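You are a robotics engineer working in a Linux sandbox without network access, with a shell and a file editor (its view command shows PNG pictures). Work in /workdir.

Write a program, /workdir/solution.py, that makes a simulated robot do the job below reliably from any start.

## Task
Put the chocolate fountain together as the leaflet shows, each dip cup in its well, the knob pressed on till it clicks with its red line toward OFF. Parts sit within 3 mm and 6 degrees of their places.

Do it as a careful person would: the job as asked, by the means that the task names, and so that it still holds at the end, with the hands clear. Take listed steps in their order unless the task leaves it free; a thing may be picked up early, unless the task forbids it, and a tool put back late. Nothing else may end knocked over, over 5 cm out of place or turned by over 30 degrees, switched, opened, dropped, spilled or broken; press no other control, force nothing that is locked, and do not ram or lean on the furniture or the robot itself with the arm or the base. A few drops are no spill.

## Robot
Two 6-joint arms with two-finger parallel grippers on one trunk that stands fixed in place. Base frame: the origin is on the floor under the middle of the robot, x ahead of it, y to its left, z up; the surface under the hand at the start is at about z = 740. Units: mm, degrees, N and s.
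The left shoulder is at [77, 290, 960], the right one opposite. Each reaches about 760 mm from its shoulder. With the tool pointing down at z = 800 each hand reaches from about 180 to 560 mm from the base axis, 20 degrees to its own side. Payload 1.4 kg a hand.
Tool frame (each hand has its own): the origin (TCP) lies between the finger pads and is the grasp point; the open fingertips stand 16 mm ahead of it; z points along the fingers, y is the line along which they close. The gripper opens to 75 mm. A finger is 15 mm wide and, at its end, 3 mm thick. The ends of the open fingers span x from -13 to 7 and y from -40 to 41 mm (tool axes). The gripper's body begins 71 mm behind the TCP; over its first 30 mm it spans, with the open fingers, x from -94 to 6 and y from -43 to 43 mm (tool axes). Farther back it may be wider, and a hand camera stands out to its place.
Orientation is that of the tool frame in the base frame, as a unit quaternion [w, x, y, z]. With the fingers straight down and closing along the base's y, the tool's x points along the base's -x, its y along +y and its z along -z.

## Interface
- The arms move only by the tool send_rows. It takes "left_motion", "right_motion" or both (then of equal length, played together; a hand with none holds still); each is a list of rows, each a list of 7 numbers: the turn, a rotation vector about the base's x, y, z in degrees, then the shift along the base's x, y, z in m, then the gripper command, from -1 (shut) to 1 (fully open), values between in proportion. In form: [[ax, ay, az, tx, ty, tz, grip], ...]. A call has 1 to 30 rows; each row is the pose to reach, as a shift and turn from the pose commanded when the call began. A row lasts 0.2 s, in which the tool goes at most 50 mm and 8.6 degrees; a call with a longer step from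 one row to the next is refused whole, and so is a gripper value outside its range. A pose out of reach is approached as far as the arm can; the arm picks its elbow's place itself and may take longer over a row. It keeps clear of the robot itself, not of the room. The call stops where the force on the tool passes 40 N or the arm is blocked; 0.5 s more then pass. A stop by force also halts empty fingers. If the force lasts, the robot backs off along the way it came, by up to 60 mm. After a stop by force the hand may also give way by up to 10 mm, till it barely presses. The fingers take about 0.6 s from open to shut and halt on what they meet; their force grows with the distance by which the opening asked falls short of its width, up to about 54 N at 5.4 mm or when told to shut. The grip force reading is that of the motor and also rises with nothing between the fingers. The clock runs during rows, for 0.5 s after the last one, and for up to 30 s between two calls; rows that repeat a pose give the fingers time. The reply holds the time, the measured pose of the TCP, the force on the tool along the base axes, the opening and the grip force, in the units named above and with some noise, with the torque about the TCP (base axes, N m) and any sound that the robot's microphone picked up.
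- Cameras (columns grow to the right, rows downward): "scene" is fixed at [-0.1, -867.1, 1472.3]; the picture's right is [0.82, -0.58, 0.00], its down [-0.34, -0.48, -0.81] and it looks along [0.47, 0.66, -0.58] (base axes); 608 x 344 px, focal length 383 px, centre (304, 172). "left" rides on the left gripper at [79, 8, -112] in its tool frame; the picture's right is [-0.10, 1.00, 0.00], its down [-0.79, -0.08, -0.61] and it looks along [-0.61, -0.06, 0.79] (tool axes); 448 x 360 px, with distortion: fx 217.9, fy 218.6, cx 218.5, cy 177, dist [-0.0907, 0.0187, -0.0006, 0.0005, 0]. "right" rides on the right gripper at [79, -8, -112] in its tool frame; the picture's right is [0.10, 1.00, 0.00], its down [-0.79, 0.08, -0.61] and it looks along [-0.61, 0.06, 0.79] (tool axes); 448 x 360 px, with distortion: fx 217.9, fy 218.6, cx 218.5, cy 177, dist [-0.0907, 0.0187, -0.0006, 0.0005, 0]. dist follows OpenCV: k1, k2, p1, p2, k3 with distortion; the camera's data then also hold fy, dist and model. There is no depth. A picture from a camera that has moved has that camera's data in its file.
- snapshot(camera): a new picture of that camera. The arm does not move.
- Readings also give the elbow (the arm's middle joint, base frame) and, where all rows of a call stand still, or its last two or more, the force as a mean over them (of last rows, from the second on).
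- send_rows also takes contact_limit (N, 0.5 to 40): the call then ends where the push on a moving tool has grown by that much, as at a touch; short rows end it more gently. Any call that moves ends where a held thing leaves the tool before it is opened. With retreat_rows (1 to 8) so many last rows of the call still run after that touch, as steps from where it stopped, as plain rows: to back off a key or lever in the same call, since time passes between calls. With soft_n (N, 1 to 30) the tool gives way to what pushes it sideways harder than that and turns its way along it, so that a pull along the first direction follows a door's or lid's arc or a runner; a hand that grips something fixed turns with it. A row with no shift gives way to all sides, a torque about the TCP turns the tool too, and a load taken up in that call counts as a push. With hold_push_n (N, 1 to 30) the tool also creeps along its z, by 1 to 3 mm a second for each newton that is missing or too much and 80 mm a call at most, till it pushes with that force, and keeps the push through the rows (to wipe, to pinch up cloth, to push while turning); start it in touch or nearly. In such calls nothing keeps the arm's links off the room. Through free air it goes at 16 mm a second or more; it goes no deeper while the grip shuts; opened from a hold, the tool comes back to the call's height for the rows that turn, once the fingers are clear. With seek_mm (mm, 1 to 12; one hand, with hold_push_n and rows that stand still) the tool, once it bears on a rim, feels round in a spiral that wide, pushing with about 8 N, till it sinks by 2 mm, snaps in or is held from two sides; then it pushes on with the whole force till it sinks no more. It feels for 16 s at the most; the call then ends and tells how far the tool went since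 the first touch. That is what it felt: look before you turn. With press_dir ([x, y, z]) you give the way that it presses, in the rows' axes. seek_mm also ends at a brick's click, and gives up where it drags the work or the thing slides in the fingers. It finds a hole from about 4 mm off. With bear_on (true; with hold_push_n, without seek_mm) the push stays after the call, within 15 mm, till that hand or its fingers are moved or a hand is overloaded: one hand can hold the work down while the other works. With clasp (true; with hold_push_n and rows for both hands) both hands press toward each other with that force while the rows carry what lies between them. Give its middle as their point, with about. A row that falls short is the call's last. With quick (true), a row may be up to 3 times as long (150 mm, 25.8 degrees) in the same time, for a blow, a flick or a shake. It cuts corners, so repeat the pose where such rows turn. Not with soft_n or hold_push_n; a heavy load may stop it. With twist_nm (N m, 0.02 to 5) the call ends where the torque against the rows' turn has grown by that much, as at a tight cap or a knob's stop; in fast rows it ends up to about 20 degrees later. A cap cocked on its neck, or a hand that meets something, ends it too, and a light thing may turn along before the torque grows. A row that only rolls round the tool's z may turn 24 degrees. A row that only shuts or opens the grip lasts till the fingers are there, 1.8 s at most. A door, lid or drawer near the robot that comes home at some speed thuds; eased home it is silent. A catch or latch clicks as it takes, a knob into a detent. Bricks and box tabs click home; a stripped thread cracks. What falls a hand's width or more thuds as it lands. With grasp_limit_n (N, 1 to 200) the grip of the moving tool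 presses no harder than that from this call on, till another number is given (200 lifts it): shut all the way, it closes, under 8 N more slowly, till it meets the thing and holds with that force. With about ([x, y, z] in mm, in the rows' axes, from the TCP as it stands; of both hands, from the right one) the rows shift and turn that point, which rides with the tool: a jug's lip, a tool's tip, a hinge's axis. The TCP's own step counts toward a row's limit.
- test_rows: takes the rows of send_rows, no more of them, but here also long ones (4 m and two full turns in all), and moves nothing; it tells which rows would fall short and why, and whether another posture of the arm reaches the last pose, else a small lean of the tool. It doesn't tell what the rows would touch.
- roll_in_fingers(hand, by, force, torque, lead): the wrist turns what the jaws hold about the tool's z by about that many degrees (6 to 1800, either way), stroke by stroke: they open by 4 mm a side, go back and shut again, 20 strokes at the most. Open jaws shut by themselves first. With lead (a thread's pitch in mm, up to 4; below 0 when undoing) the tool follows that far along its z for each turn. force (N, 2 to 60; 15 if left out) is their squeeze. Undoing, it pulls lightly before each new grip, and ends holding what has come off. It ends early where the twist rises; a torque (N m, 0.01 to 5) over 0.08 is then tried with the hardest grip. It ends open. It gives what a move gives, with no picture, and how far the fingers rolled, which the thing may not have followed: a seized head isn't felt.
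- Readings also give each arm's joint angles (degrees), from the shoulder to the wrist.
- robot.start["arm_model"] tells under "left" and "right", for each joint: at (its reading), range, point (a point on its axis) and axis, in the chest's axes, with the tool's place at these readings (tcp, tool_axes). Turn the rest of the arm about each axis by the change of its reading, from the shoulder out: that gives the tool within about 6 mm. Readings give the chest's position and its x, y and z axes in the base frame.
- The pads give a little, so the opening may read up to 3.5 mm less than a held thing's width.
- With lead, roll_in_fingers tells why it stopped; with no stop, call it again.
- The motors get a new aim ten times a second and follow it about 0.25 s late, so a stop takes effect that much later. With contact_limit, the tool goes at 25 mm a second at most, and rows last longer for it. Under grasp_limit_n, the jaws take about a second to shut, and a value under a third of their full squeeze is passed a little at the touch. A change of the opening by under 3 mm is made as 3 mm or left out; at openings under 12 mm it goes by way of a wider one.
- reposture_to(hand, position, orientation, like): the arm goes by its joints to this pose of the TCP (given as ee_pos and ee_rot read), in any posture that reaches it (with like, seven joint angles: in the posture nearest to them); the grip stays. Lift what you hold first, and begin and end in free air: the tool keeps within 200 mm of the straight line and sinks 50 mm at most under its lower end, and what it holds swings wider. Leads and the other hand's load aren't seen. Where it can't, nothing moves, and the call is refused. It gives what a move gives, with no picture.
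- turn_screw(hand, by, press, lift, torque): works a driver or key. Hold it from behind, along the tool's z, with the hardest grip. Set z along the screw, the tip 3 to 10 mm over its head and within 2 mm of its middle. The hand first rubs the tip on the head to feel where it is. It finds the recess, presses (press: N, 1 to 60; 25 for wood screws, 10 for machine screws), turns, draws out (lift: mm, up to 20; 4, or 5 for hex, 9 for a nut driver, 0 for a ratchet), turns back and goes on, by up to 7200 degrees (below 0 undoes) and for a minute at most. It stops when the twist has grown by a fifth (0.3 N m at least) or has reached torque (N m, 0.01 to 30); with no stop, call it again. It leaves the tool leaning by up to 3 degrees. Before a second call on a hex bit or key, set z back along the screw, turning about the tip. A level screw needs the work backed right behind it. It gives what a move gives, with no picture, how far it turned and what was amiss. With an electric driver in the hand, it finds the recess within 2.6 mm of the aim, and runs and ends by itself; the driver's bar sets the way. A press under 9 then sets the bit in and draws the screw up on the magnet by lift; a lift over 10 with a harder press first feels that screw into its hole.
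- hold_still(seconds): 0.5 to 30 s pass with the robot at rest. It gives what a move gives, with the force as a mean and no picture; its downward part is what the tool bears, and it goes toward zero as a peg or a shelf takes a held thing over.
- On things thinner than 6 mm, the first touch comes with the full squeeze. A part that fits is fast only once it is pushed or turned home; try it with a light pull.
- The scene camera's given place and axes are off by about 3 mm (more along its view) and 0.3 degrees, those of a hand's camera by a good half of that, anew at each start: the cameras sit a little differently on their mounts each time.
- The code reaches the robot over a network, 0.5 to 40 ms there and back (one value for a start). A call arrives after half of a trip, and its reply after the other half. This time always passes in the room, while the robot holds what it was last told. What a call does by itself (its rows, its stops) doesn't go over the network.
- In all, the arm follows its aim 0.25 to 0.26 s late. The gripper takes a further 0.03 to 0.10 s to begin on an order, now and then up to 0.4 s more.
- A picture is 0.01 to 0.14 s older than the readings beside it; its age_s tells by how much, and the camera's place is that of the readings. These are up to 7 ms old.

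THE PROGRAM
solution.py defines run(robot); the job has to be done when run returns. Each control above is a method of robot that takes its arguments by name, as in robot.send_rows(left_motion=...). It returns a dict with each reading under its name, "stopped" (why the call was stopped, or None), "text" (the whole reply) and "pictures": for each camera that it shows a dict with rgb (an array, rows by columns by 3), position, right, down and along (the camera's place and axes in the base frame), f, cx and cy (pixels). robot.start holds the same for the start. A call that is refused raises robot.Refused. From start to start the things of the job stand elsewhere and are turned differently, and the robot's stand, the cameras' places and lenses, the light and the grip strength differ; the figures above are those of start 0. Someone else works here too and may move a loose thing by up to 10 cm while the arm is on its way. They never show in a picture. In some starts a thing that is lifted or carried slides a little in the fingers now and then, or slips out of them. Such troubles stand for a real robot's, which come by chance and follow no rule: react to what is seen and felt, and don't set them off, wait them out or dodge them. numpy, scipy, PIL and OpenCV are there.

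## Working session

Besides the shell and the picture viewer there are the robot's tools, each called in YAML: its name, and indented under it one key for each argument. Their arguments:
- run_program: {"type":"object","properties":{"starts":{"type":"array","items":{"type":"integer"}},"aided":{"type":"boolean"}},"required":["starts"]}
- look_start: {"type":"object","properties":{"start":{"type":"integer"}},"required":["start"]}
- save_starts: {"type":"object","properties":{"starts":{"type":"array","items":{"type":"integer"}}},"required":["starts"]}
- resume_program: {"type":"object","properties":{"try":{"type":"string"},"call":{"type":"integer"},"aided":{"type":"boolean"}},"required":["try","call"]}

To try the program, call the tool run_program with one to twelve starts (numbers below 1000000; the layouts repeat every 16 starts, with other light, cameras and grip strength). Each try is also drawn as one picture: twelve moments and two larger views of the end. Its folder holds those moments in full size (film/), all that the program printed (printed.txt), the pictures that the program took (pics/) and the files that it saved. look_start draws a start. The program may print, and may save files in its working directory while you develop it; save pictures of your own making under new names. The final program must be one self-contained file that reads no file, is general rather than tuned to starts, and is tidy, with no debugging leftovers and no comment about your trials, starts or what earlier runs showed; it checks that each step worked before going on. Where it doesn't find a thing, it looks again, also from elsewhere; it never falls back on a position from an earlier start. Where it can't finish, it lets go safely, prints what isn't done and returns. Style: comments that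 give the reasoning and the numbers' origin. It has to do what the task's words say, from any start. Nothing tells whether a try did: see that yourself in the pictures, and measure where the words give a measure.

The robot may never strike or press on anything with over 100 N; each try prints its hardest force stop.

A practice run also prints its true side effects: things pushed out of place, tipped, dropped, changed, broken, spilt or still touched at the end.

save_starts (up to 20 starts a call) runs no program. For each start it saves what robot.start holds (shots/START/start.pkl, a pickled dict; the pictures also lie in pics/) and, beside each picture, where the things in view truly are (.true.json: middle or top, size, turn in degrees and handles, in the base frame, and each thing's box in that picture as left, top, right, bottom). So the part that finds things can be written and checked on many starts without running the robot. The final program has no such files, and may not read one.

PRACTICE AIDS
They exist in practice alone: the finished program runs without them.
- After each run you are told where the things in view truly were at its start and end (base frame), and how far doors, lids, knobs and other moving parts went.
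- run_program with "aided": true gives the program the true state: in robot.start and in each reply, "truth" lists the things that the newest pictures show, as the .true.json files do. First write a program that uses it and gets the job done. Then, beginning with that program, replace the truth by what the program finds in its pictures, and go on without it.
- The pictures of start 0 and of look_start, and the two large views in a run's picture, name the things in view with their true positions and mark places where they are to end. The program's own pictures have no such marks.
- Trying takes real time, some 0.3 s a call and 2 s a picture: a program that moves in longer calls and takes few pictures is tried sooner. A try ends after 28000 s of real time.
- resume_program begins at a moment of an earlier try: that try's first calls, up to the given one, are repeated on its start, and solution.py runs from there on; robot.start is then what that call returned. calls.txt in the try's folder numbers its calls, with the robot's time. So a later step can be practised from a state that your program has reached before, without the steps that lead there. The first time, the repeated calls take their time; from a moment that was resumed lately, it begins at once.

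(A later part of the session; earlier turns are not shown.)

```bash
cd /workdir; cat src/s4*.py src/s6*.py
```

```text
# --------------------------------------------------------------- estimator

class Thing:
    """A thing in the room. Its pose is `anchor`, nudged by its six numbers of the state.

    The anchor is given in its carrier's frame: the room (None), a hand's side or another thing.
    """

    def __init__(self, name, slot):
        self.name, self.kind, self.slot = name, KINDS[name], slot
        self.anchor = self.carrier = None
        self.mark = None  # of the knob: degrees from its own x to its red line


class World:
    """One Kalman filter over the arms' errors and the poses of all things.

    The hands are read up to a centimetre and some degrees from where they are,
    while the parts have about a millimetre of play. So each picture is matched
    edge by edge to the shapes above, which tells both where the things are and
    how the readings err.
    """

    FOOT_DOUBT = (7.0, 1.0)    # mm and degrees by which an arm's foot may differ from the model
    LINK_DOUBT = (2.0, 0.7)    # the same for each link
    JOINT_DOUBT = 3.0          # degrees by which a joint's zero may be off
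    SAG_DOUBT = 2.0            # degrees a pitch joint gives under an arm reaching 500 mm
    MOUNT_DOUBT = (1.5, 0.25)  # the hand camera's mount
    REST_DOUBT = (0.7, 0.2)    # what the model leaves over; it changes with the posture
    EDGE_DOUBT = 1.0           # pixels, for an edge point with no other within 4 pixels
    JOINT_AXES = (2, 1, 1, 1, 2, 0)

    def __init__(self, chains, mounts, names):
        self.chains, self.mounts = chains, mounts
        self.q = dict.fromkeys(SIDES)
        doubts = []

        def slot(values):
            doubts.extend(values)
            return np.arange(len(doubts) - len(values), len(doubts))

        link_doubts = np.tile(np.repeat(self.LINK_DOUBT, 3), (7, 1))
        link_doubts[0] = np.repeat(self.FOOT_DOUBT, 3)
        link_doubts[np.arange(1, 7), np.add(self.JOINT_AXES, 3)] = self.JOINT_DOUBT
        self.links = {side: np.array([slot(row) for row in link_doubts]) for side in SIDES}
        self.sag = {side: slot([self.SAG_DOUBT] * 3) for side in SIDES}
        self.mount = {side: slot(np.repeat(self.MOUNT_DOUBT, 3)) for side in SIDES}
        self.rest = {side: slot(np.repeat(self.REST_DOUBT, 3)) for side in SIDES}
        self.things = [Thing(name, slot(np.zeros(6))) for name in names]
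        self.state, self.spread = np.zeros(len(doubts)), np.diag(np.square(doubts))

    def __getitem__(self, name):
        return next(thing for thing in self.things if thing.name == name)

    def known(self):
        return [thing for thing in self.things if thing.anchor is not None]

    def put(self, thing, anchor, doubt, carrier=None):
        """Start a thing's estimate afresh."""
        thing.anchor, thing.carrier = anchor, carrier
        self.state[thing.slot] = self.spread[thing.slot] = self.spread[:, thing.slot] = 0.0
        self.loosen(thing.slot, doubt)

    def loosen(self, slot, doubt):
        """Add doubt: for each number of the slot, or along each row of a matrix."""
        ways = np.diag(doubt) if np.ndim(doubt) == 1 else doubt
        self.spread[np.ix_(slot, slot)] += ways.T @ ways

    def moved(self, side, q):
        """Note new joint angles. The leftover error fades over some 20 degrees of travel."""
        if self.q[side] is not None:
            kept = np.exp(-np.linalg.norm(q - self.q[side]) / 20.0)
            slot = self.rest[side]
            self.state[slot] *= kept
            self.spread[slot] *= kept
            self.spread[:, slot] *= kept
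            self.loosen(slot, np.repeat(self.REST_DOUBT, 3) * np.sqrt(1 - kept**2))
        self.q[side] = q

    # Each frame comes with its effect: the twist it makes for a change of the state.

    def nudge(self, pose, effect, slot):
        pose, effect = pose.nudged(self.state[slot]), effect.copy()
        effect[:, slot] += pose.leverage()
        return pose, effect

    def link_frames(self, side, q):
        """Where the links truly are at these readings, and the load on each pitch joint."""
        chain = self.chains[side]
        slopes = np.radians(np.cumsum(q[1:4]) - [90.0, 90.0 + chain.STRAIGHT, 90.0])
        spans = np.cos(slopes) * [chain.UPPER, chain.FORE, chain.WRIST + 60.0]  # out to the hand's mass
        loads = np.cumsum(spans[::-1])[::-1] / 500.0
        errors = self.state[self.links[side]]
        errors[2:5, 4] += loads * self.state[self.sag[side]]
        return chain.frames(q, errors), loads

    def joints_for(self, side, pose, rounds=3):
        """The joint readings at which the hand truly has this pose."""
        chain = self.chains[side]
        q = chain.solve(pose)
        for _ in range(rounds):
            true = self.link_frames(side, q)[0][-1].nudged(self.state[self.rest[side]])
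            q = chain.solve(pose @ true.inverse() @ chain.pose(q))
        return q

    def hand_frame(self, side, q=None):
        frames, loads = self.link_frames(side, self.q[side] if q is None else q)
        effect = np.zeros((6, len(self.state)))
        for frame, slot in zip(frames, self.links[side]):
            effect[:, slot] = frame.leverage()
        effect[:, self.sag[side]] = effect[:, self.links[side][2:5, 4]] * loads
        return self.nudge(frames[-1], effect, self.rest[side])

    def camera_frame(self, side, q=None):
        hand, effect = self.hand_frame(side, q)
        return self.nudge(hand @ self.mounts[side], effect, self.mount[side])

    def frame(self, thing):
        if thing.carrier is None:
            return self.nudge(thing.anchor, np.zeros((6, len(self.state))), thing.slot)
        pose, effect = self.hand_frame(thing.carrier) if thing.carrier in SIDES else self.frame(thing.carrier)
        return self.nudge(pose @ thing.anchor, effect, thing.slot)

    def pose(self, thing):
        return self.frame(thing)[0]

    def hand(self, side):
        return self.hand_frame(side)[0]

    def camera(self, picture):
        return self.camera_frame(picture.side, picture.q)[0]

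    def solids(self, without=()):
        """Every known thing's solids with their poses."""
        poses = [(thing, self.pose(thing)) for thing in self.known() if thing not in without]
        return [(solid, pose @ solid.pose) for thing, pose in poses for solid in thing.kind.solids]

    def hidden(self, points, eye, solids):
        rays, hidden = unit(eye - points), np.zeros(len(points), bool)
        for solid, pose in solids:
            hidden |= solid.hides(pose.to_local(points), rays @ pose.R)
        return hidden

    def visible_edges(self, picture, things):
        """For each thing, the edge points that the picture should show and their steps, in its frame."""
        camera, solids, edges = self.camera(picture), self.solids(), {}
        for thing in things:
            pose = self.pose(thing)
            lines = [(solid.pose.to_world(points), steps @ solid.pose.R.T) for solid in thing.kind.solids
                     for points, steps in solid.edges((pose @ solid.pose).to_local(camera.p))]
            points, steps = (np.vstack(part) for part in zip(*lines))
            keep = picture.shows(picture.project(camera, pose.to_world(points)))
            keep[keep] = ~self.hidden(pose.to_world(points[keep]), camera.p, solids)
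            if keep.sum() >= 8:
                edges[thing] = points[keep], steps[keep]
        return edges

    def pixel_rows(self, picture, thing, points, normals):
        """How far each of the thing's points moves along its normal in the picture, per unit of the state."""
        (camera, camera_effect), (pose, effect) = self.camera_frame(picture.side, picture.q), self.frame(thing)
        points = pose.to_world(points)
        moves = picture.project(camera, points + 0.01 * np.eye(3)[:, None]) - picture.project(camera, points)
        gradient = (moves * normals).sum(-1).T / 0.01
        return np.c_[gradient, np.radians(np.cross(points, gradient))] @ (effect - camera_effect)

    def weigh_in(self, prior, rows, misses, weights, tolerance):
        """Set the state from the prior and these measurements, with outliers weighed down.

        Returns the spread that goes with it.
        """
        misses, trust = misses + rows @ (self.state - prior), weights
        for softness in (4.0, 2.0, 1.0, 1.0):
            trust = weights / (1 + ((misses - rows @ (self.state - prior)) / (softness * tolerance))**2)
            spread = np.linalg.solve(np.eye(len(prior)) + self.spread @ (rows.T * trust) @ rows, self.spread)
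            self.state = prior + spread @ rows.T @ (trust * misses)
        return (spread + spread.T) / 2

    def match(self, pictures, things, rough=False):
        """Fit the state to the edges of these things, in one picture or one from each hand.

        Returns the share of each thing's edges that fit. A rough fit goes by their
        outlines against the table alone, and reaches three times as far.
        """
        for picture in pictures:
            self.moved(picture.side, picture.q)
        edges = [(picture, *seen) for picture in pictures for seen in self.visible_edges(picture, things).items()]
        prior, spread, tallies = self.state.copy(), self.spread, {}
        scale = 3.0 if rough else 1.0
        for least in (3.0, 2.0, 1.5, 1.5) if edges else ():
            found, tallies = [], collections.defaultdict(float)
            for picture, thing, (points, steps) in edges:
                camera, pose = self.camera(picture), self.pose(thing)
                pixels = picture.project(camera, pose.to_world(points))
                strides = picture.project(camera, pose.to_world(points + steps)) - pixels
                normals = unit(strides[:, ::-1] * [-1, 1])
                rows = self.pixel_rows(picture, thing, points, normals)
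                reach = np.clip(2.5 * np.sqrt(np.abs(((rows @ spread) * rows).sum(1))), least * scale, 7.0 * scale)
                misses, clear = (picture.find_outline(thing.kind.colour, pixels, normals, reach) if rough
                                 else picture.find_edges(pixels, normals, reach))
                lengths = np.minimum(np.linalg.norm(strides, axis=1) / 4.0, 1.0)
                tallies[thing] += np.array([lengths @ ((np.abs(misses) < scale) * np.minimum(2.5 * clear, 1)), lengths.sum()])
                found.append((rows, misses, clear * lengths / (scale * self.EDGE_DOUBT)**2))
            spread = self.weigh_in(prior, *(np.concatenate(part) for part in zip(*found)), 0.6 * scale)
        self.spread = spread
        return {thing: fitting / total for thing, (fitting, total) in tallies.items()}

    def refit(self, pictures, thing, anchors, doubt):
        """Start a thing afresh from each anchor and keep the best fit. Returns the share of edges that fit."""
        before, fits = (self.state, self.spread), []
        for anchor in anchors:
            self.state, self.spread = (array.copy() for array in before)
            self.put(thing, anchor, doubt, thing.carrier)
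            fits.append((self.match(pictures, [thing]).get(thing, 0.0), anchor, self.state, self.spread))
        share, thing.anchor, self.state, self.spread = max(fits, key=lambda fit: fit[0])
        return share

    def local(self, thing):
        """The thing's pose in its carrier's frame."""
        return thing.anchor.nudged(self.state[thing.slot])

    def grip_doubt(self, part):
        """The ways in which a held part can slide between the pads or swing about their line, each by about 1 mm."""
        x, y, z = self.local(part).R  # the tool's axes in the part's frame
        turns = np.array([y, np.cross(y, UP) / 3]) / max(part.kind.grip_height, 30.0)
        return np.block([[np.array([x, y / 4, z]), np.zeros((3, 3))],
                         [np.cross(part.kind.grip_height * UP, turns), np.degrees(turns)]])


# ---------------------------------------------------------------- planning

GRIP_POINT = np.array([3.0, 0.0, 10.0])  # a part's axis goes through here, near the fingers' ends
AMPLE = 25.0                             # mm of room that is enough
BARRED, HOPELESS = 1e3, 1e6              # costs of a pose that is just impossible, and far from possible
TILTS = np.arange(0, 91, 5)
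HEADINGS = np.arange(0, 360, 10)
# Places in the tool frame that the camera sees well: ahead of the fingers, and beside them.
VIEW_SPOTS = np.array([(45, 0, 60), (45, 0, 110), (45, 0, 160), (20, 85, 50), (20, -85, 50), (10, 110, 100), (10, -110, 100)])
# The table; the kitchen counter that overhangs its far edge; the robot's platform, and the
# arms' feet and the pole on it (as test_rows tells them).
FURNITURE = [(block, block.pose) for block in (Block((1000, 2000, 40), Pose([650, 0, TABLE_Z - 40])),
                                               Block((600, 2000, 80), Pose([1060, 0, 1070])),
                                               Block((320, 980, 280), Pose([0, 0, 600])),
                                               Block((240, 720, 170), Pose([0, 0, 880])))]


# Where a part is taken or left: with the fingers so far open, and going so far straight up.
Site = collections.namedtuple("Site", "kind place gap lift")


@functools.lru_cache(maxsize=None)
def hand_balls(gap):
    """Balls (x, y, z in the tool frame, and radius) that cover the hand and its camera."""
    fingers = np.vstack([finger_points(gap, 1), finger_points(gap, -1)])
    rail = [(x, y * max(31, gap / 2 + 13), z, 15) for x in np.linspace(-6, -81, 5)
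            for y in np.linspace(-1, 1, 5) for z in (-75, -92)]
    motor = [(-44, 0, -120, 38), (-44, 0, -160, 42)]
    camera = [(15, 0, -130, 14), (40, 0, -128, 13), (62, 0, -125, 13), (86, 8, -121, 17), (86, -8, -121, 17)]
    return np.vstack([np.c_[fingers, np.zeros(len(fingers))], rail, motor, camera])


def load_balls(kind, pose):
    """Points on a carried part that has this pose in the tool frame."""
    lines = [solid.pose.to_world(line[0][::3]) for solid in kind.solids for line in solid.edges(np.array([1e4, 0, 0]))]
    points = pose.to_world(np.vstack(lines))
    return np.c_[points, np.full(len(points), 2.0)]


def grasp_pose(kind, place, heading, tilt):
    axes = tool_axes(heading, tilt)
    return Pose(place + kind.grip_height * UP - axes @ GRIP_POINT, axes)


def hover_pose(grasp):
    """Back from a grasp, where the fingers are clear of the part and the camera sees all of it."""
    return grasp.shifted(-60 * grasp.R[:, 2] - 50 * grasp.R[2, 2] * UP)


def taking_gap(kind):
    return min(kind.width + 20, 75)


def leaving_gap(kind):
    return kind.width + 12


class Planner:
    """Chooses grasps and ways that are in reach and clear of what the world holds now."""

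    def __init__(self, world, without=(), other_arm=None, other_postures=()):
        self.world = world
        self.solids = world.solids(without) + FURNITURE
        for q in (world.q[other_arm], *other_postures) if other_arm else ():
            arm = Balls(self.arm_balls(other_arm, q, hand_balls(50)) + [0, 0, 0, 12])
            self.solids.append((arm, arm.pose))
        self.origins = np.array([pose.p for _, pose in self.solids])
        self.bounds = np.array([solid.bound for solid, _ in self.solids])

    def arm_balls(self, side, q, balls):
        """The hand's balls in the room, and some more for the forearm and wrist."""
        frames = self.world.link_frames(side, q)[0]
        links = np.vstack([np.linspace(frames[3].p, frames[4].p, 6), frames[5].p])
        return np.c_[np.vstack([frames[-1].to_world(balls[:, :3]), links]), np.r_[balls[:, 3], [45.0] * 7]]

    def gaps(self, side, q, balls):
        """The arm's distance from each solid, up to AMPLE."""
        balls = self.arm_balls(side, q, balls)
        centres, radii = balls[:, :3], balls[:, 3]
        near = cdist(self.origins, centres) - self.bounds[:, None] - radii < AMPLE
        gaps = np.full(len(self.solids), AMPLE)
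        for index in np.flatnonzero(near.any(1)):
            (solid, pose), some = self.solids[index], near[index]
            gaps[index] = (solid.distance(pose.to_local(centres[some])) - radii[some]).min(initial=AMPLE)
        return gaps

    def pose_cost(self, side, poses, balls):
        """Grows as the arm nears a joint's limit or a solid in any of these poses.

        It is over BARRED where the arm can't be, and still tells by how much, so that a search finds its way out.
        """
        chain, margin, gaps = self.world.chains[side], 99.0, AMPLE
        for pose in poses:
            if chain.margin(chain.solve(pose)) < -40:  # more than the arm's errors can make up for
                return HOPELESS
            q = self.world.joints_for(side, pose, rounds=2)
            margin = min(margin, chain.margin(q))
            if margin < -20:
                return HOPELESS
            gaps = np.minimum(gaps, self.gaps(side, q, balls))
            lack = max(0.0, -margin) / 2 + max(0.0, 3 - gaps.min())
            if lack > 12:
                return HOPELESS
        return max(0.0, 20 - margin)**2 / 40 + ((AMPLE - gaps)**2).sum() / AMPLE + BARRED * (lack > 0) * (1 + lack)

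    def grasp_cost(self, site, side, tilt, heading):
        """The cost of taking or leaving a part at this site."""
        swing = wrap(heading - bearing(site.place - self.world.chains[side].foot))
        if abs(swing) > 100 - 0.6 * tilt or not site.kind.tilts[0] <= tilt <= site.kind.tilts[1]:
            return HOPELESS
        grasp = grasp_pose(site.kind, site.place, heading, tilt)
        hover = hover_pose(grasp)
        poses = grasp, hover, grasp.shifted(site.lift * UP), grasp.shifted((hover.p - grasp.p) / 2)
        # A tilt of about 25 degrees gives the camera its best view of a held part and its seat.
        return self.pose_cost(side, poses, hand_balls(site.gap)) + abs(tilt - 25) / 15 + abs(swing) / 30

    def grasp_costs(self, site):
        """The same by side, tilt and heading."""
        return np.array([[[self.grasp_cost(site, side, tilt, heading) for heading in HEADINGS]
                          for tilt in TILTS] for side in SIDES])

    def polish(self, sites, side, angles, rigid):
        """The cost, tilt and two headings of the best way between two sites that is near these angles.

        If rigid, the headings keep their difference.
        """
        def cost(angles):
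            return sum(self.grasp_cost(site, side, angles[0], heading) for site, heading in zip(sites, angles[1:]))

        ways = np.array([(1, 0, 0), (0, 2, 2)] if rigid else [(1, 0, 0), (0, 2, 0), (0, 0, 2)], float)
        fit = minimize(lambda steps: cost(angles + steps @ ways), np.zeros(len(ways)), method="Nelder-Mead",
                       options={"initial_simplex": 2 * np.eye(len(ways) + 1)[:, 1:], "maxfev": 70, "xatol": 0.1, "fatol": 0.1})
        return fit.fun, *(angles + fit.x @ ways)

    def viewpoints(self, side, target, balls):
        """Poses, the best first, from which the hand's camera has a near view of the target."""
        found = []
        for tilt, swing, spot in itertools.product(range(5, 81, 15), range(-75, 76, 15), VIEW_SPOTS):
            axes = tool_axes(bearing(target - self.world.chains[side].foot) + swing, tilt)
            pose = Pose(target - axes @ spot, axes)
            cost = self.pose_cost(side, [pose], balls)
            if cost < BARRED:
                found.append((cost + np.linalg.norm(spot - self.world.mounts[side].p) / 20, pose))
        return sorted(found, key=lambda offer: offer[0])

    def sweep(self, side, start, goal):
        """Poses from start to goal in even steps of distance, heading and height from the arm's foot."""
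        foot = self.world.chains[side].foot
        ends = np.array([(np.hypot(*(pose.p - foot)[:2]), bearing(pose.p - foot), pose.p[2]) for pose in (start, goal)])
        first, last = about_z(-ends[0, 1]) @ start.R, about_z(-ends[1, 1]) @ goal.R
        length = max(np.linalg.norm(goal.p - start.p) / 25, np.linalg.norm(start.twist_to(goal)[3:]) / 6)
        poses = []
        for share in np.linspace(0, 1, int(length) + 2)[1:]:
            radius, heading, height = ends[0] + share * (ends[1] - ends[0])
            poses.append(Pose(foot * [1, 1, 0] + about_z(heading) @ [radius, 0, height],
                              about_z(heading) @ turn(share * turn_vector(last @ first.T)) @ first))
        return poses

    def raised(self, side, pose, height, radius):
        """The pose taken up to this height and in to this radius, or as near to it as is in reach."""
        chain = self.world.chains[side]
        offset = (pose.p - chain.foot) * [1, 1, 0]
        for change in (0, -10, -20, 20, -35, -50, 50, -75, -100, 100, -140, -180):
            out = unit(offset) * (min(np.linalg.norm(offset), radius) + change)
            via = Pose(chain.foot * [1, 1, 0] + out + max(height, pose.p[2]) * UP, pose.R)
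            if chain.margin(self.world.joints_for(side, via)) > 2:
                return via
        return pose

    def route(self, side, goal, balls):
        """Legs (lists of joint angles) to the goal: up, across and down. None if no way is clear.

        The way across is over the height of all loose parts, as one may have been moved unseen.
        """
        start, chain = self.world.hand(side), self.world.chains[side]
        lowest = min((balls[:, :3] @ pose.R[2] - balls[:, 3]).min() for pose in (start, goal))
        floor = TABLE_Z + 75 - lowest if np.linalg.norm((goal.p - start.p)[:2]) > 60 else 0.0
        at_ends = np.minimum(*(self.gaps(side, self.world.joints_for(side, pose), balls) for pose in (start, goal)))
        wanted, best = np.minimum(at_ends - 3, 22.0), (None, -12.0)
        base = max(floor, min(start.p[2], goal.p[2]))
        for rise, radius in itertools.product((0, 40, 90, 150, 220, 300), (999, 450, 340)):
            stops = [start, *(self.raised(side, pose, base + rise, radius) for pose in (start, goal)), goal]
            legs = [[self.world.joints_for(side, pose) for pose in self.sweep(side, a, b)]
                    for a, b in zip(stops, stops[1:]) if np.linalg.norm(a.twist_to(b)) > 0.5]
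            if any(chain.margin(q) < -3 for leg in legs for q in leg):
                continue
            gaps = np.min([at_ends] + [self.gaps(side, q, balls) for leg in legs for q in leg], axis=0)
            if (gaps >= wanted).all():
                return legs
            if (gaps - wanted).min() > best[1] and (gaps > np.minimum(wanted, 5)).all():
                best = legs, (gaps - wanted).min()
        return best[0]


def pair_costs(take, leave):
    """For each turn of the part (in steps of HEADINGS), the cost of the best way to carry it over."""
    return np.array([(take + np.roll(leave, -step, axis=2)).min() for step in range(len(HEADINGS))])


def best_pair(take, leave, step):
    """The side of the best way with that turn, and its tilt and headings for taking and leaving."""
    total = take + np.roll(leave, -step, axis=2)
    side, tilt, heading = np.unravel_index(total.argmin(), total.shape)
    return SIDES[side], np.array([TILTS[tilt], HEADINGS[heading], HEADINGS[heading] + HEADINGS[step]], float)
```

```bash
cd /workdir; cat src/s5*.py; cat dev/spy.py dev/rp.py build.py
```

```text
# ----------------------------------------------------------------- finding

CELL = 3.0  # mm between the places of the table that are tried
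AREA = np.stack(np.meshgrid(np.arange(200, 860, CELL), np.arange(-780, 700, CELL), [TABLE_Z],
                            indexing="ij"), -1)[:, :, 0]  # all that either hand can reach, and a margin
ON_TABLE = np.array([1.0, 1.0, 0.0, 0.0, 0.0, 0.0])  # a standing thing can only be elsewhere in x and y


def table_hue(world, pictures):
    """The commonest colour on the middle of the table."""
    points = AREA[30:170:4, 100:420:4].reshape(-1, 3)
    pixels = [picture.project(world.camera(picture), points) for picture in pictures]
    hues = np.vstack([lookup(picture.hue, at[picture.shows(at)]) for picture, at in zip(pictures, pixels)])
    hue = np.median(hues, axis=0)
    for reach in (0.15, 0.1, 0.06):
        hue = np.median(hues[np.linalg.norm((hues - hue)[:, :2], axis=1) < reach], axis=0)
    return hue


def outline_scores(picture, camera, kind, places):
    """How well a round part standing at each place explains the colours, from 0 to 1.

    Seen from the camera, each of its rings covers a disc of the table. Just inside
    the outline of these discs has to be the part's colour, just outside the table's.
    """
    rings = np.vstack([solid.corners for solid in kind.solids])
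    height = camera.p[2] - places[0, 2]
    growth = height / (height - rings[:, 1])
    angles = np.linspace(0, 2 * np.pi, 20, endpoint=False)
    ways = np.c_[np.cos(angles), np.sin(angles), 0 * angles]
    away = (places - camera.p) * [1, 1, 0]
    ahead = (away @ ways.T)[..., None]
    outermost = (ahead * (growth - 1) + rings[:, 0] * growth).argmax(-1)[..., None]
    outline = places[:, None] + away[:, None] * (growth[outermost] - 1) + ways * (rings[:, 0] * growth)[outermost]
    margin = ways * (2.4 + 0.03 * kind.radius) * np.hypot(1, ahead / height)
    outside, inside, deeper = (picture.labels_at(camera, outline + side * margin) for side in (1.2, -1, -2.2))
    own, seen = LABELS[kind.colour], (outside != UNSEEN) & (inside != UNSEEN)
    fits = (inside == own) * (0.5 + 0.5 * (deeper == own)) * (outside != own) * (0.6 + 0.4 * (outside == TABLE))
    shares = (fits * seen).sum(1) / np.maximum(seen.sum(1), 0.8 * len(ways))
    return shares if kind.colour in ("pale", "dark") else np.sqrt(shares)  # nothing else has a cup's colour


def sightings(world, picture, kind, places):
    """The places, with their scores, at which the picture seems to show a part of this kind."""
    camera = world.camera(picture)
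    # Farther off, or from lower down, parts are too small or hide each other.
    range_limit = 2.2 * (camera.p[2] - TABLE_Z - 0.7 * kind.height)
    places = places[np.einsum("ij,ij->i", places - camera.p, places - camera.p) < range_limit**2]
    places = places[picture.labels_at(camera, places + [-0.6 * kind.radius, 0, 3]) == LABELS[kind.colour]]
    for y in (-0.7, 0.7):
        places = places[picture.labels_at(camera, places + [0, y * kind.radius, kind.height / 3]) != TABLE]
    beside = places[:, None] + np.array([(0, 1, 0), (0, -1, 0), (-1, 0, 0)]) * (kind.radius + 10)
    places = places[(picture.labels_at(camera, beside) == TABLE).any(1)]
    found = []
    scores = outline_scores(picture, camera, kind, places) if len(places) else np.zeros(1)
    while scores.max() > 0.5:
        near = np.linalg.norm(places - places[scores.argmax()], axis=1) < kind.radius + 10
        top = near & (scores > scores.max() - 0.1)
        found.append((places[top].mean(0), scores.max()))
        scores[near] = 0
    return found


def vacant(world, picture, thing):
    """Whether the picture shows bare table where most of this thing should be."""
    camera, pose = world.camera(picture), world.pose(thing)
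    points = pose.to_world([(x * thing.kind.radius, y * thing.kind.radius, thing.kind.height / 4)
                            for x, y in itertools.product((-0.5, -0.2, 0.2, 0.5), repeat=2)])
    labels = picture.labels_at(camera, points[~world.hidden(points, camera.p, world.solids([thing]))])
    return (labels == TABLE).sum() > len(points) / 2


def find_round_parts(world, pictures, things):
    """Put each of these things where most pictures agree that it stands, if anywhere.

    The best supported go first, so that two parts alike in colour don't claim one place.
    """
    places = AREA.reshape(-1, 3)
    for thing in things:
        thing.anchor = None
    offers, solids = [], world.solids([thing for thing in world.things if thing.carrier in (None, *SIDES)])
    for kind in {thing.kind for thing in things}:
        found = [(place, score) for picture in pictures for place, score in sightings(world, picture, kind, places)
                 if not world.hidden(place[None] + kind.height / 2 * UP, world.camera(picture).p, solids)[0]]
        for place, _ in found:
            spots, scores = zip(*(other for other in found if np.linalg.norm(other[0] - place) < 15))
            offers.append((((np.array(scores) - 0.4)**2).sum(), kind, np.mean(spots, axis=0)))
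    for support, kind, place in sorted(offers, key=lambda offer: -offer[0]):
        waiting = [thing for thing in things if thing.kind is kind and thing.anchor is None]
        probe = place[None] + 5 * UP
        room = min((solid.distance(pose.to_local(probe))[0] for solid, pose in world.solids()), default=np.inf)
        if waiting and support > 0.04 and room > 0.6 * kind.radius:
            world.put(waiting[0], Pose(place), 6 * ON_TABLE)
            print(waiting[0].name[:6], round(support, 2))  #dbg


def colour_map(world, pictures, colour, height):
    """For each cell of the area, the share of the pictures that show this colour at this height."""
    votes, views = np.zeros(AREA.shape[:2], np.float32), np.full(AREA.shape[:2], 0.01, np.float32)
    for picture in pictures:
        labels = picture.labels_at(world.camera(picture), AREA + height * UP)
        votes += labels == LABELS[colour]
        views += labels != UNSEEN
    return votes / views


def find_rectangle(shares, depth, width, yaws, sides):
    """The pose at which a rectangle best covers a colour map, and a score up to 1.

    `sides` lists the outward directions of the sides along which the colour has to end.
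    """
    band = max(10.0, depth / 6)  # so wide a strip inside each side is compared with one outside
    reach = int((np.hypot(depth, width) / 2 + band) / CELL)
    cells = np.moveaxis(np.mgrid[-reach:reach + 1, -reach:reach + 1], 0, -1) * CELL
    best = None, 0.0
    for yaw in yaws:
        local = cells @ about_z(yaw)[:2, :2]
        beyond = np.abs(local) - [depth / 2, width / 2]
        kernel = np.zeros(cells.shape[:2], np.float32)
        for side in sides:
            facing = (local @ side > 0) & (beyond @ np.abs(side[::-1]) < 0)
            for sign in (1, -1):
                strip = facing & (np.abs(sign * (beyond @ np.abs(side)) - band / 2) < band / 2)
                kernel -= sign * strip / strip.sum() / len(sides)
        scores = cv2.filter2D(shares, -1, kernel, borderType=cv2.BORDER_REPLICATE)
        if scores.max() > best[1]:
            best = Pose(AREA.reshape(-1, 3)[scores.argmax()], about_z(yaw)), scores.max()
    return best


def find_square_thing(world, pictures, thing):
    """Put the base, the auger's holder or the leaflet where it shows, if anywhere."""
    around = np.array([(-1, 0), (0, 1), (0, -1), (1, 0)])
    shares = colour_map(world, pictures, thing.kind.colour, 20 if thing.name == "base" else 4)
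    if thing.name == "base":
        pose, score = find_rectangle(shares, *PLATE[:2], range(-90, 90, 2), around)
    elif thing.name == "holder":
        pose, score = find_rectangle(shares, 80, 80, range(-45, 45, 5), around)
    else:  # of the leaflet only a strip along its foot is sought; it faces the robot
        pose, score = find_rectangle(shares, 30, 420, range(-30, 31, 2), around[:3])
        pose = pose and pose @ Pose([-15, 0, 0])
    print(thing.name, round(score, 2))  #dbg
    if score < 0.2:
        return
    if thing.name == "base":  # the plate looks the same both ways round, but the housing's steel ring is off its middle
        steel = colour_map(world, pictures, "pale", HOUSING_TOP)
        apart = np.linalg.norm(AREA[:, :, None] - pose.to_world([[HOUSING_X, 0, 0], [-HOUSING_X, 0, 0]]), axis=-1)
        rings = [steel[np.abs(apart[..., way] - 13) < 5].mean() for way in (0, 1)]
        print("steel", np.round(rings, 2) * 100)  #dbg
        pose = pose @ Pose([0, 0, 0], about_z(180 * np.argmax(rings)))
    world.put(thing, pose, 6 * ON_TABLE + [0, 0, 0, 0, 0, 2])


def find_all(world, pictures):
    """Find every thing, and the arms' errors with them.

    At first the pictures disagree by centimetres. The base is found all the same; fitting to
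    it brings them near enough for the small parts, and fitting to these does the rest.
    """
    start, round_parts = world.spread.copy(), [thing for thing in world.things[3:] if thing.name != "auger"]
    for stage in range(3):
        world.spread = start.copy()  # the same pictures must not count twice
        for thing in world.things:
            thing.anchor = None
        for thing in world.things[:3 if stage else 1]:
            find_square_thing(world, pictures, thing)
        find_round_parts(world, pictures, round_parts if stage else [])
        for picture in pictures:
            world.match([picture], [thing for thing in world.known() if thing.name != "leaflet" or stage == 2], rough=stage < 2)
        if HOOK: HOOK(stage)  #dbg
HOOK = None  #dbg


def red_line(picture, camera, knob):
    """The direction of the knob's red line in the knob's frame, and its doubt (degrees). None if unseen.

    The line runs from the middle of the top to its rim. It is drawn in all directions,
    and a little off the middle, and compared with the redness of the top's pixels.
    """
    top = knob @ Pose(UP * RED_LINE_Z)
    elevation = unit(top.to_local(camera.p))[2]
    rim = picture.project(camera, top.to_world([about_z(angle)[:, 0] * 10.5 for angle in range(0, 360, 15)]))
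    mask = cv2.fillConvexPoly(np.zeros_like(picture.free), np.round(rim * 16).astype(np.int32), 1, shift=4)
    if elevation < 0.25 or len(rows) < 30 or not picture.shows(picture.project(camera, top.p)):
        return None
    rgb = picture.rgb[rows, columns].astype(float)
    red = rgb[:, 0] * np.median(rgb[:, 1] / (rgb[:, 0] + 1)) - rgb[:, 1]
    red = unit(red.clip(-0.2 * red.max()) - red.clip(-0.2 * red.max()).mean())
    stroke = np.array(list(itertools.product(np.linspace(0.7, 9.7, 13), (-0.6, 0.0, 0.6), [0.0])))

    def likeness(guess):
        pixels = picture.project(camera, top.to_world(stroke @ about_z(guess[0]).T + [*guess[1:], 0]))
        drawn = np.exp(-cdist(np.c_[columns, rows], pixels, "sqeuclidean") / (2 * 0.65**2)).sum(1)
        return unit(drawn - drawn.mean()) @ red

    first = max(itertools.product(range(0, 360, 10), (-1.2, 0, 1.2), (-1.2, 0, 1.2)), key=likeness)
    fit = minimize(lambda guess: (guess[1:]**2).sum() * 0.004 - likeness(guess), first, method="Nelder-Mead",
                   options={"initial_simplex": first + np.r_[[[0, 0, 0]], np.diag([4, 0.4, 0.4])], "xatol": 0.03})
    print("  line", fit.x, round(-fit.fun, 2), round(elevation, 2))  #dbg
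    return (fit.x[0], 1.0 / elevation) if -fit.fun > 0.5 else None


# ---- dev only
import pickle,builtins,traceback,os
np.set_printoptions(precision=1,suppress=True,linewidth=220)
_OUT=open("out.txt","w");_LOG=[];_HOOK=[None]
def print(*a):
    _OUT.write(" ".join(str(x) for x in a)+"\n");_OUT.flush()
_TN={'fountain base':'base','fountain basin':'basin','long tower sleeve':'long sleeve','short tower sleeve':'short sleeve','large fountain tier':'large tier','medium fountain tier':'medium tier','small fountain tier':'small tier','fountain auger':'auger','fountain crown':'crown','control knob':'knob','fountain leaflet':'leaflet','auger holder':'holder',**{c+' dip cup':c+' cup' for c in('pink','teal','yellow','purple')}}
_TRUTH={}
def extras(r): return {k:v for k,v in r.items() if not k.startswith(('left_','right_','left joints','right joints','chest','clock','pictures','text','truth','stopped','arm_model'))}
def _strip(r):
    r=dict(r)
    if r.get('pictures'): r['pictures']={k:{a:b for a,b in v.items() if a!='rgb'} for k,v in r['pictures'].items()}
    return r
class Spy:
    def __init__(s,robot): s._r=robot;s.start=robot.start;s.Refused=robot.Refused;_LOG.append(('start',{},_strip(robot.start)))
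    def __getattr__(s,n):
        def f(**k):
            r=getattr(s._r,n)(**k);_LOG.append((n,k,_strip(r)))
            if n=='snapshot':
                _TRUTH['now']=r.get('truth') or []
                for t in _TRUTH['now']:
                    if t['name']=='fountain base':_TRUTH['base']=t
            e={a:b for a,b in extras(r).items() if 'mean' not in a}
            if e and n!='snapshot':print('  [%d]'%(len(_LOG)-1),e)
            return r
        return f
def debug(job,pictures,shares,thing):
    picture=pictures[-1];w=job.world;s='  #%d %s'%(len(_LOG)-1,''.join(p.side[0] for p in pictures))
    s+=' n%d base %.2f rest %s'%(len(shares),shares.get(job.base,-1),w.state[w.rest[picture.side]][:3])
    low=[(t.name,round(float(v),2)) for t,v in shares.items() if v<.45 and t is not thing and t.name not in('leaflet','auger','holder')]
    if thing is not None and thing.anchor is not None:
        B=w.pose(job.base);P=B.inverse()@w.pose(thing);c=P.to_world(UP*thing.kind.height/2)
        s+=' | %s %.2f nudge %s seat %s lean %.1f'%(thing.name,shares.get(thing,-1),w.state[thing.slot][:5],P.p-job.seat(thing),P.lean())
        tb=_TRUTH.get('base');T=[t for t in _TRUTH.get('now',[]) if _TN.get(t['name'])==thing.name]
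        if tb and T:
            TB=Pose(tb['centre'][:2]+[740],about_z(tb['yaw']+90));t=min(T,key=lambda t:np.linalg.norm(TB.to_local(t['centre'])-c))
            s+=' | err %s tilt %s'%(c-TB.to_local(t['centre']),t['tilt'])
            if thing.name=='knob':s+=' yaw %.0f'%wrap(t['yaw']-tb['yaw'])
    print(s,low or '')
    if _HOOK[0]:_HOOK[0](job,picture,shares,thing,len(_LOG)-1)
_EV=[];_DEPTH=[0]
def _wrap(name):
    g=getattr(World,name)
    def enc(a):
        if isinstance(a,Thing):return ('T',int(a.slot[0]))
        if isinstance(a,Picture):return ('P',a.call,a.side,a.q,a.gap)
        if isinstance(a,Pose):return ('F',a.p.copy(),a.R.copy())
        if isinstance(a,list):return [enc(x) for x in a]
        return a
    def f(self,*a,**k):
        if not _DEPTH[0]:_EV.append((name,len(_LOG)-1,[enc(x) for x in a],{i:enc(x) for i,x in k.items()}))
        _DEPTH[0]+=1
        try:return g(self,*a,**k)
        finally:_DEPTH[0]-=1
    setattr(World,name,f)
for _n in('put','loosen','moved','match','refit'):_wrap(_n)
_pi=Picture.__init__
def _init(s,data,side,q,gap,mount):_pi(s,data,side,q,gap,mount);s.call=len(_LOG)-1;s.gap=gap
Picture.__init__=_init
_fa=find_all
def find_all(w,pics):
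    _DEPTH[0]+=1;_fa(w,pics);_DEPTH[0]-=1
    for t in w.known():_EV.append(('put',len(_LOG)-1,[('T',int(t.slot[0])),('F',t.anchor.p,t.anchor.R),np.zeros(6)],{}))
    _EV.append(('state',len(_LOG)-1,[w.state.copy(),w.spread.copy(),dict(w.q)],{}))
class Quit(Exception):pass
def dropped(job,part):
    p=job.world.pose(part);r=job.arms.robot.snapshot(camera='scene')
    print('  DROPPED from',p.p,[(t['centre'],t['tilt']) for t in r.get('truth') or [] if _TN.get(t['name'])==part.name])
def checkpoint(job,part):
    w,a=job.world,job.arms;F=lambda p:p and (p.p,p.R)
    pickle.dump(dict(call=len(_LOG)-1,state=w.state,spread=w.spread,q=w.q,things=[(F(t.anchor),w.things.index(t.carrier) if isinstance(t.carrier,Thing) else t.carrier,t.mark) for t in w.things],
      aim={s:F(p) for s,p in a.aim.items()},mounts={s:F(p) for s,p in w.mounts.items()},opening=a.opening,lag=a.lag,hue=a.table_hue,table=job.table,truth=_TRUTH,chest=a.robot.start['chest position']),open('ck%d.pkl'%job.parts.index(part),'wb'))
    print('@',job.parts.index(part),'call',len(_LOG)-1)
def restore(robot,path):
    d=pickle.load(open(path,'rb'));robot.start=dict(robot.start);robot.start['chest position']=d['chest']
    robot.start['pictures']={s:dict(position=[0,0,0],right=[1,0,0],down=[0,1,0],along=[0,0,1]) for s in SIDES}
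    job=Job(robot);w,a=job.world,job.arms;w.state,w.spread,w.q=d['state'],d['spread'],d['q'];F=lambda p:p and Pose(*p)
    for t,(an,c,m) in zip(w.things,d['things']):t.anchor,t.carrier,t.mark=F(an),w.things[c] if isinstance(c,int) else c,m
    a.aim={s:F(p) for s,p in d['aim'].items()};w.mounts.update({s:F(p) for s,p in d['mounts'].items()});a.opening,a.lag,a.table_hue,job.table=d['opening'],d['lag'],d['hue'],d['table'];_TRUTH.update(d['truth'])
    _LOG[0][2]['mounts']=d['mounts'];_EV.clear()
    for t in w.known():_EV.append(('put',0,[('T',int(t.slot[0])),('F',t.anchor.p,t.anchor.R),np.zeros(6),('T',int(t.carrier.slot[0])) if isinstance(t.carrier,Thing) else t.carrier],{}))
    _EV.append(('state',0,[w.state.copy(),w.spread.copy(),dict(w.q)],{}))
    return job
_run=run
def run(robot):
    try:_run(Spy(robot))
    except Exception:
        print(traceback.format_exc());builtins.print(traceback.format_exc()[-400:])
    finally:
        if not _HOOK[0]:pickle.dump(_LOG,open('calls.pkl','wb'));pickle.dump(_EV,open('events.pkl','wb'))
from lib import *
import io,contextlib
from PIL import Image
_TN=TN
class Run:
    def __init__(s,name):
        s.dir=f'/workdir/runs/{name}';s.L=pickle.load(open(s.dir+'/calls.pkl','rb'))
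        F=[f for f in sorted(glob.glob(s.dir+'/pics/*.png'),key=lambda f:int(f.split('/')[-1].split('_')[0])) if not f.split('/')[-1].startswith('000')]
        s.F=dict(zip([i for i,c in enumerate(s.L) if c[0]=='snapshot'],F));s.start=s.L[0][2];s.i=0
        s.mounts={sd:Pose(*p) for sd,p in s.start['mounts'].items()} if 'mounts' in s.start else {sd:read_pose(s.start,sd).inverse()@camera_pose(s.start['pictures'][sd]) for sd in SIDES}
    def data(s,i):
        sd=s.L[i][1]['camera'];d=dict(s.L[i][2]['pictures'][sd]);d['rgb']=np.array(Image.open(s.F[i]).convert('RGB'));return sd,d
    def last(s,i):
        while s.L[i][0]=='snapshot':i-=1
        return s.L[i][2]
    def picture(s,i):
        sd,d=s.data(i);p=Picture(d,sd,CH[sd].solve(camera_pose(d)@s.mounts[sd].inverse()),s.last(i)[sd+'_finger_gap'],s.mounts[sd]);p.call=i;return p
    def truth(s,i): return s.L[i][2].get('truth') or []
    def survey(s): return [s.picture(i) for i in sorted(s.F)[:12]]
    def truths(s,upto=19): return truths([{'truth':c[2].get('truth')} for c in s.L[:upto]])
    def replay(s,cb=None,upto=1e9):
        w=World(CH,s.mounts,("base","holder","leaflet")+STEPS);by={int(t.slot[0]):t for t in w.things}
        def dec(a):
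            if isinstance(a,list):return [dec(x) for x in a]
            if isinstance(a,tuple) and a and isinstance(a[0],str):
                return by[a[1]] if a[0]=='T' else s.picture(a[1]) if a[0]=='P' else Pose(a[1],a[2])
            return a
        for n,i,a,k in pickle.load(open(s.dir+'/events.pkl','rb')):
            if i>upto:break
            if n=='state':w.state,w.spread,w.q=a[0].copy(),a[1].astype(float),dict(a[2]);continue
            a=dec(a)
            if n=='match' and not isinstance(a[0],list):a[0]=[a[0]]
            r=getattr(w,n)(*a,**{x:dec(y) for x,y in k.items()})
            for p in a[0] if n=='match' and cb else ():cb(w,p,r)
        return w
def tiles(name,calls,out='../v/a.png',cols=3,sc=2,scale=.6,crop=None):
    R=Run(name);o=[]
    def cb(w,p,r):
        if p.call in calls:
            im=draw(w,p,sc);o.append(im if crop is None else im[crop[1]*sc:crop[3]*sc,crop[0]*sc:crop[2]*sc])
    R.replay(cb,max(calls));mont(o,out,cols,scale,sorted(calls))
if __name__=='__main__':
    tiles(sys.argv[1],[int(a) for a in sys.argv[2:]])
import glob,sys,re
s=''.join(open(f).read() for f in sorted(glob.glob('/workdir/src/s*.py')))
if 'final' in sys.argv: s=''.join(l for l in s.splitlines(True) if not l.rstrip().endswith('#dbg'))
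else: s+=open('/workdir/dev/spy.py').read()
for a in sys.argv[1:]:
    if a.endswith('.py'): s+='\n'+open(a).read()
compile(s,'solution.py','exec');open('/workdir/solution.py','w').write(s);print(len(s.splitlines()),'lines')
```

```bash
cd /workdir; for s in 4 5 7; do echo == $s; grep -n -E "SEEK|resync|down|heard|STOP|Trace|Error|seek|UNABLE|\[[0-9]+\] " runs/021_start$s/out.txt | cut -c1-260 | head -34; done
```

```text
== 4
122:  [74] {'left hand out of reach, approached as far as the arm can': 'row 17 (row 17: the arm would meet the other arm; short by 27.0 mm and 4.0 degrees)'}
123:STOP None ['left hand out of reach, approached as far as the arm can']
125:  [75] {'left hand out of reach, approached as far as the arm can': 'row 3 (row 3: the arm would meet the other arm; short by 6.0 mm and 3.0 degrees)'}
126:STOP None ['left hand out of reach, approached as far as the arm can']
128:  [76] {'left hand out of reach, approached as far as the arm can': 'row 4 (row 4: the arm would meet the other arm; short by 9.0 mm and 6.0 degrees)'}
129:STOP None ['left hand out of reach, approached as far as the arm can']
154:  down -2 [ 0.5  0.  10.1] [-1.0, 0.2, 5.8]
155:  [92] {'the right tool went since the first touch': [0.0, -0.4, -10.1], 'heard': 'snap'}
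156:STOP stopped in row 3 (right hand): it sank and bears again, or is held from two sides; the commanded pose is now the measured one []
157:  SEEK 14.599999999999994 [0.9, 1.6, -2.3]
163:  resync [ -2.6  -0.9 -21.   -0.3   0.8  -0.4]
182:  down -2 [-8.7 -5.2  0.4] [-6.3, -8.7, -5.7]
183:  resync [-3.  -2.4 -8.5 -1.2  1.5  0.2]
194:  down -2 [-14.9  -6.9   2.5] [-6.8, -6.6, -2.9]
195:  resync [ 1.5  0.2 -4.3 -0.1  0.4  0.6]
196:Traceback (most recent call last):
== 5
134:  down -2 [ 0.5 -0.7 10. ] [-2.3, -0.2, 7.8]
135:  [80] {'the right tool went since the first touch': [0.2, 0.6, -10.3], 'heard': 'snap'}
136:STOP stopped in row 3 (right hand): it sank and bears again, or is held from two sides; the commanded pose is now the measured one []
137:  SEEK 6.700000000000003 [0.2, -0.2, -1.5]
142:  resync [ -1.2   0.3 -19.6   0.2   1.1  -0.2]
159:  down -2 [-13.4  -4.6  -0.2] [-2.5, -1.1, -1.0]
160:  resync [-5.  -2.1 -4.  -0.6  1.3  0.5]
179:  down -2 [-25.2  -7.1  -0.4] [-15.7, -6.7, 3.5]
180:  resync [ 4.1 -2.1 -2.3  2.5  2.7 -1.9]
195:  down -2 [-23.8  -7.3  -0.4] [-13.6, -7.9, 7.4]
196:  resync [ 1.4  3.6 -4.6 -1.  -0.2  1.2]
208:  down -2 [-5.9  5.1 -0.1] [-4.8, -0.9, -2.3]
209:  resync [ 4.9  0.6 -4.7  0.9  1.  -1.2]
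221:  down -2 [-3.   2.2  0.6] [-6.4, 0.0, -1.2]
222:  resync [ 4.6 -0.9 -3.7 -1.5  0.   1. ]
== 7
135:  down -2 [ 4.3  1.1 11.3] [-0.1, 1.4, 7.0]
136:  [82] {'the right tool went since the first touch': [0.0, -0.6, 0.1]}
137:  SEEK 17.700000000000003 [2.3, -4.8, 10.3]
144:  resync [-56.2 -16.5 -42.9  -0.2  -0.3  -0.4]
158:  down -2 [ 2.2  3.3 11.3] [-5.4, -4.3, 5.9]
159:  [95] {'the right tool went since the first touch': [0.1, 0.1, 0.1]}
160:  SEEK 17.5 [-4.0, -2.1, 8.2]
165:  resync [ -5.3  -3.4 -11.7  -0.2  -0.2  -0.4]
183:  down -2 [-1.1  2.2 10.7] [-5.2, -6.0, 6.2]
184:  [111] {'the right tool went since the first touch': [0.1, 0.1, 0.7]}
185:  SEEK 17.69999999999999 [-1.6, 0.8, 12.1]
190:  resync [-20.6 -22.2 -20.4   3.3  -2.8  -0.1]
208:  down -2 [-11.2 -10.8   0.9] [1.6, 2.8, 5.1]
209:  resync [-4.4 -4.  -7.3 -1.3  1.1  0.2]
230:  down -2 [ 0.2 -0.6  9.8] [-3.2, -0.4, 8.7]
231:  [140] {'the right tool went since the first touch': [0.2, 0.0, -0.8], 'heard': 'snap'}
232:STOP stopped in row 3 (right hand): it sank and bears again, or is held from two sides; the commanded pose is now the measured one []
233:  SEEK 6.300000000000011 [2.7, 3.2, -1.8]
238:  resync [ -4.4  -3.3 -21.8  -0.9   1.8   0.3]
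259:  down -2 [-13.9 -12.1   0.6] [-6.2, -6.2, 1.1]
260:  resync [ -4.8  -2.8 -10.8  -1.2   1.3   0. ]
```

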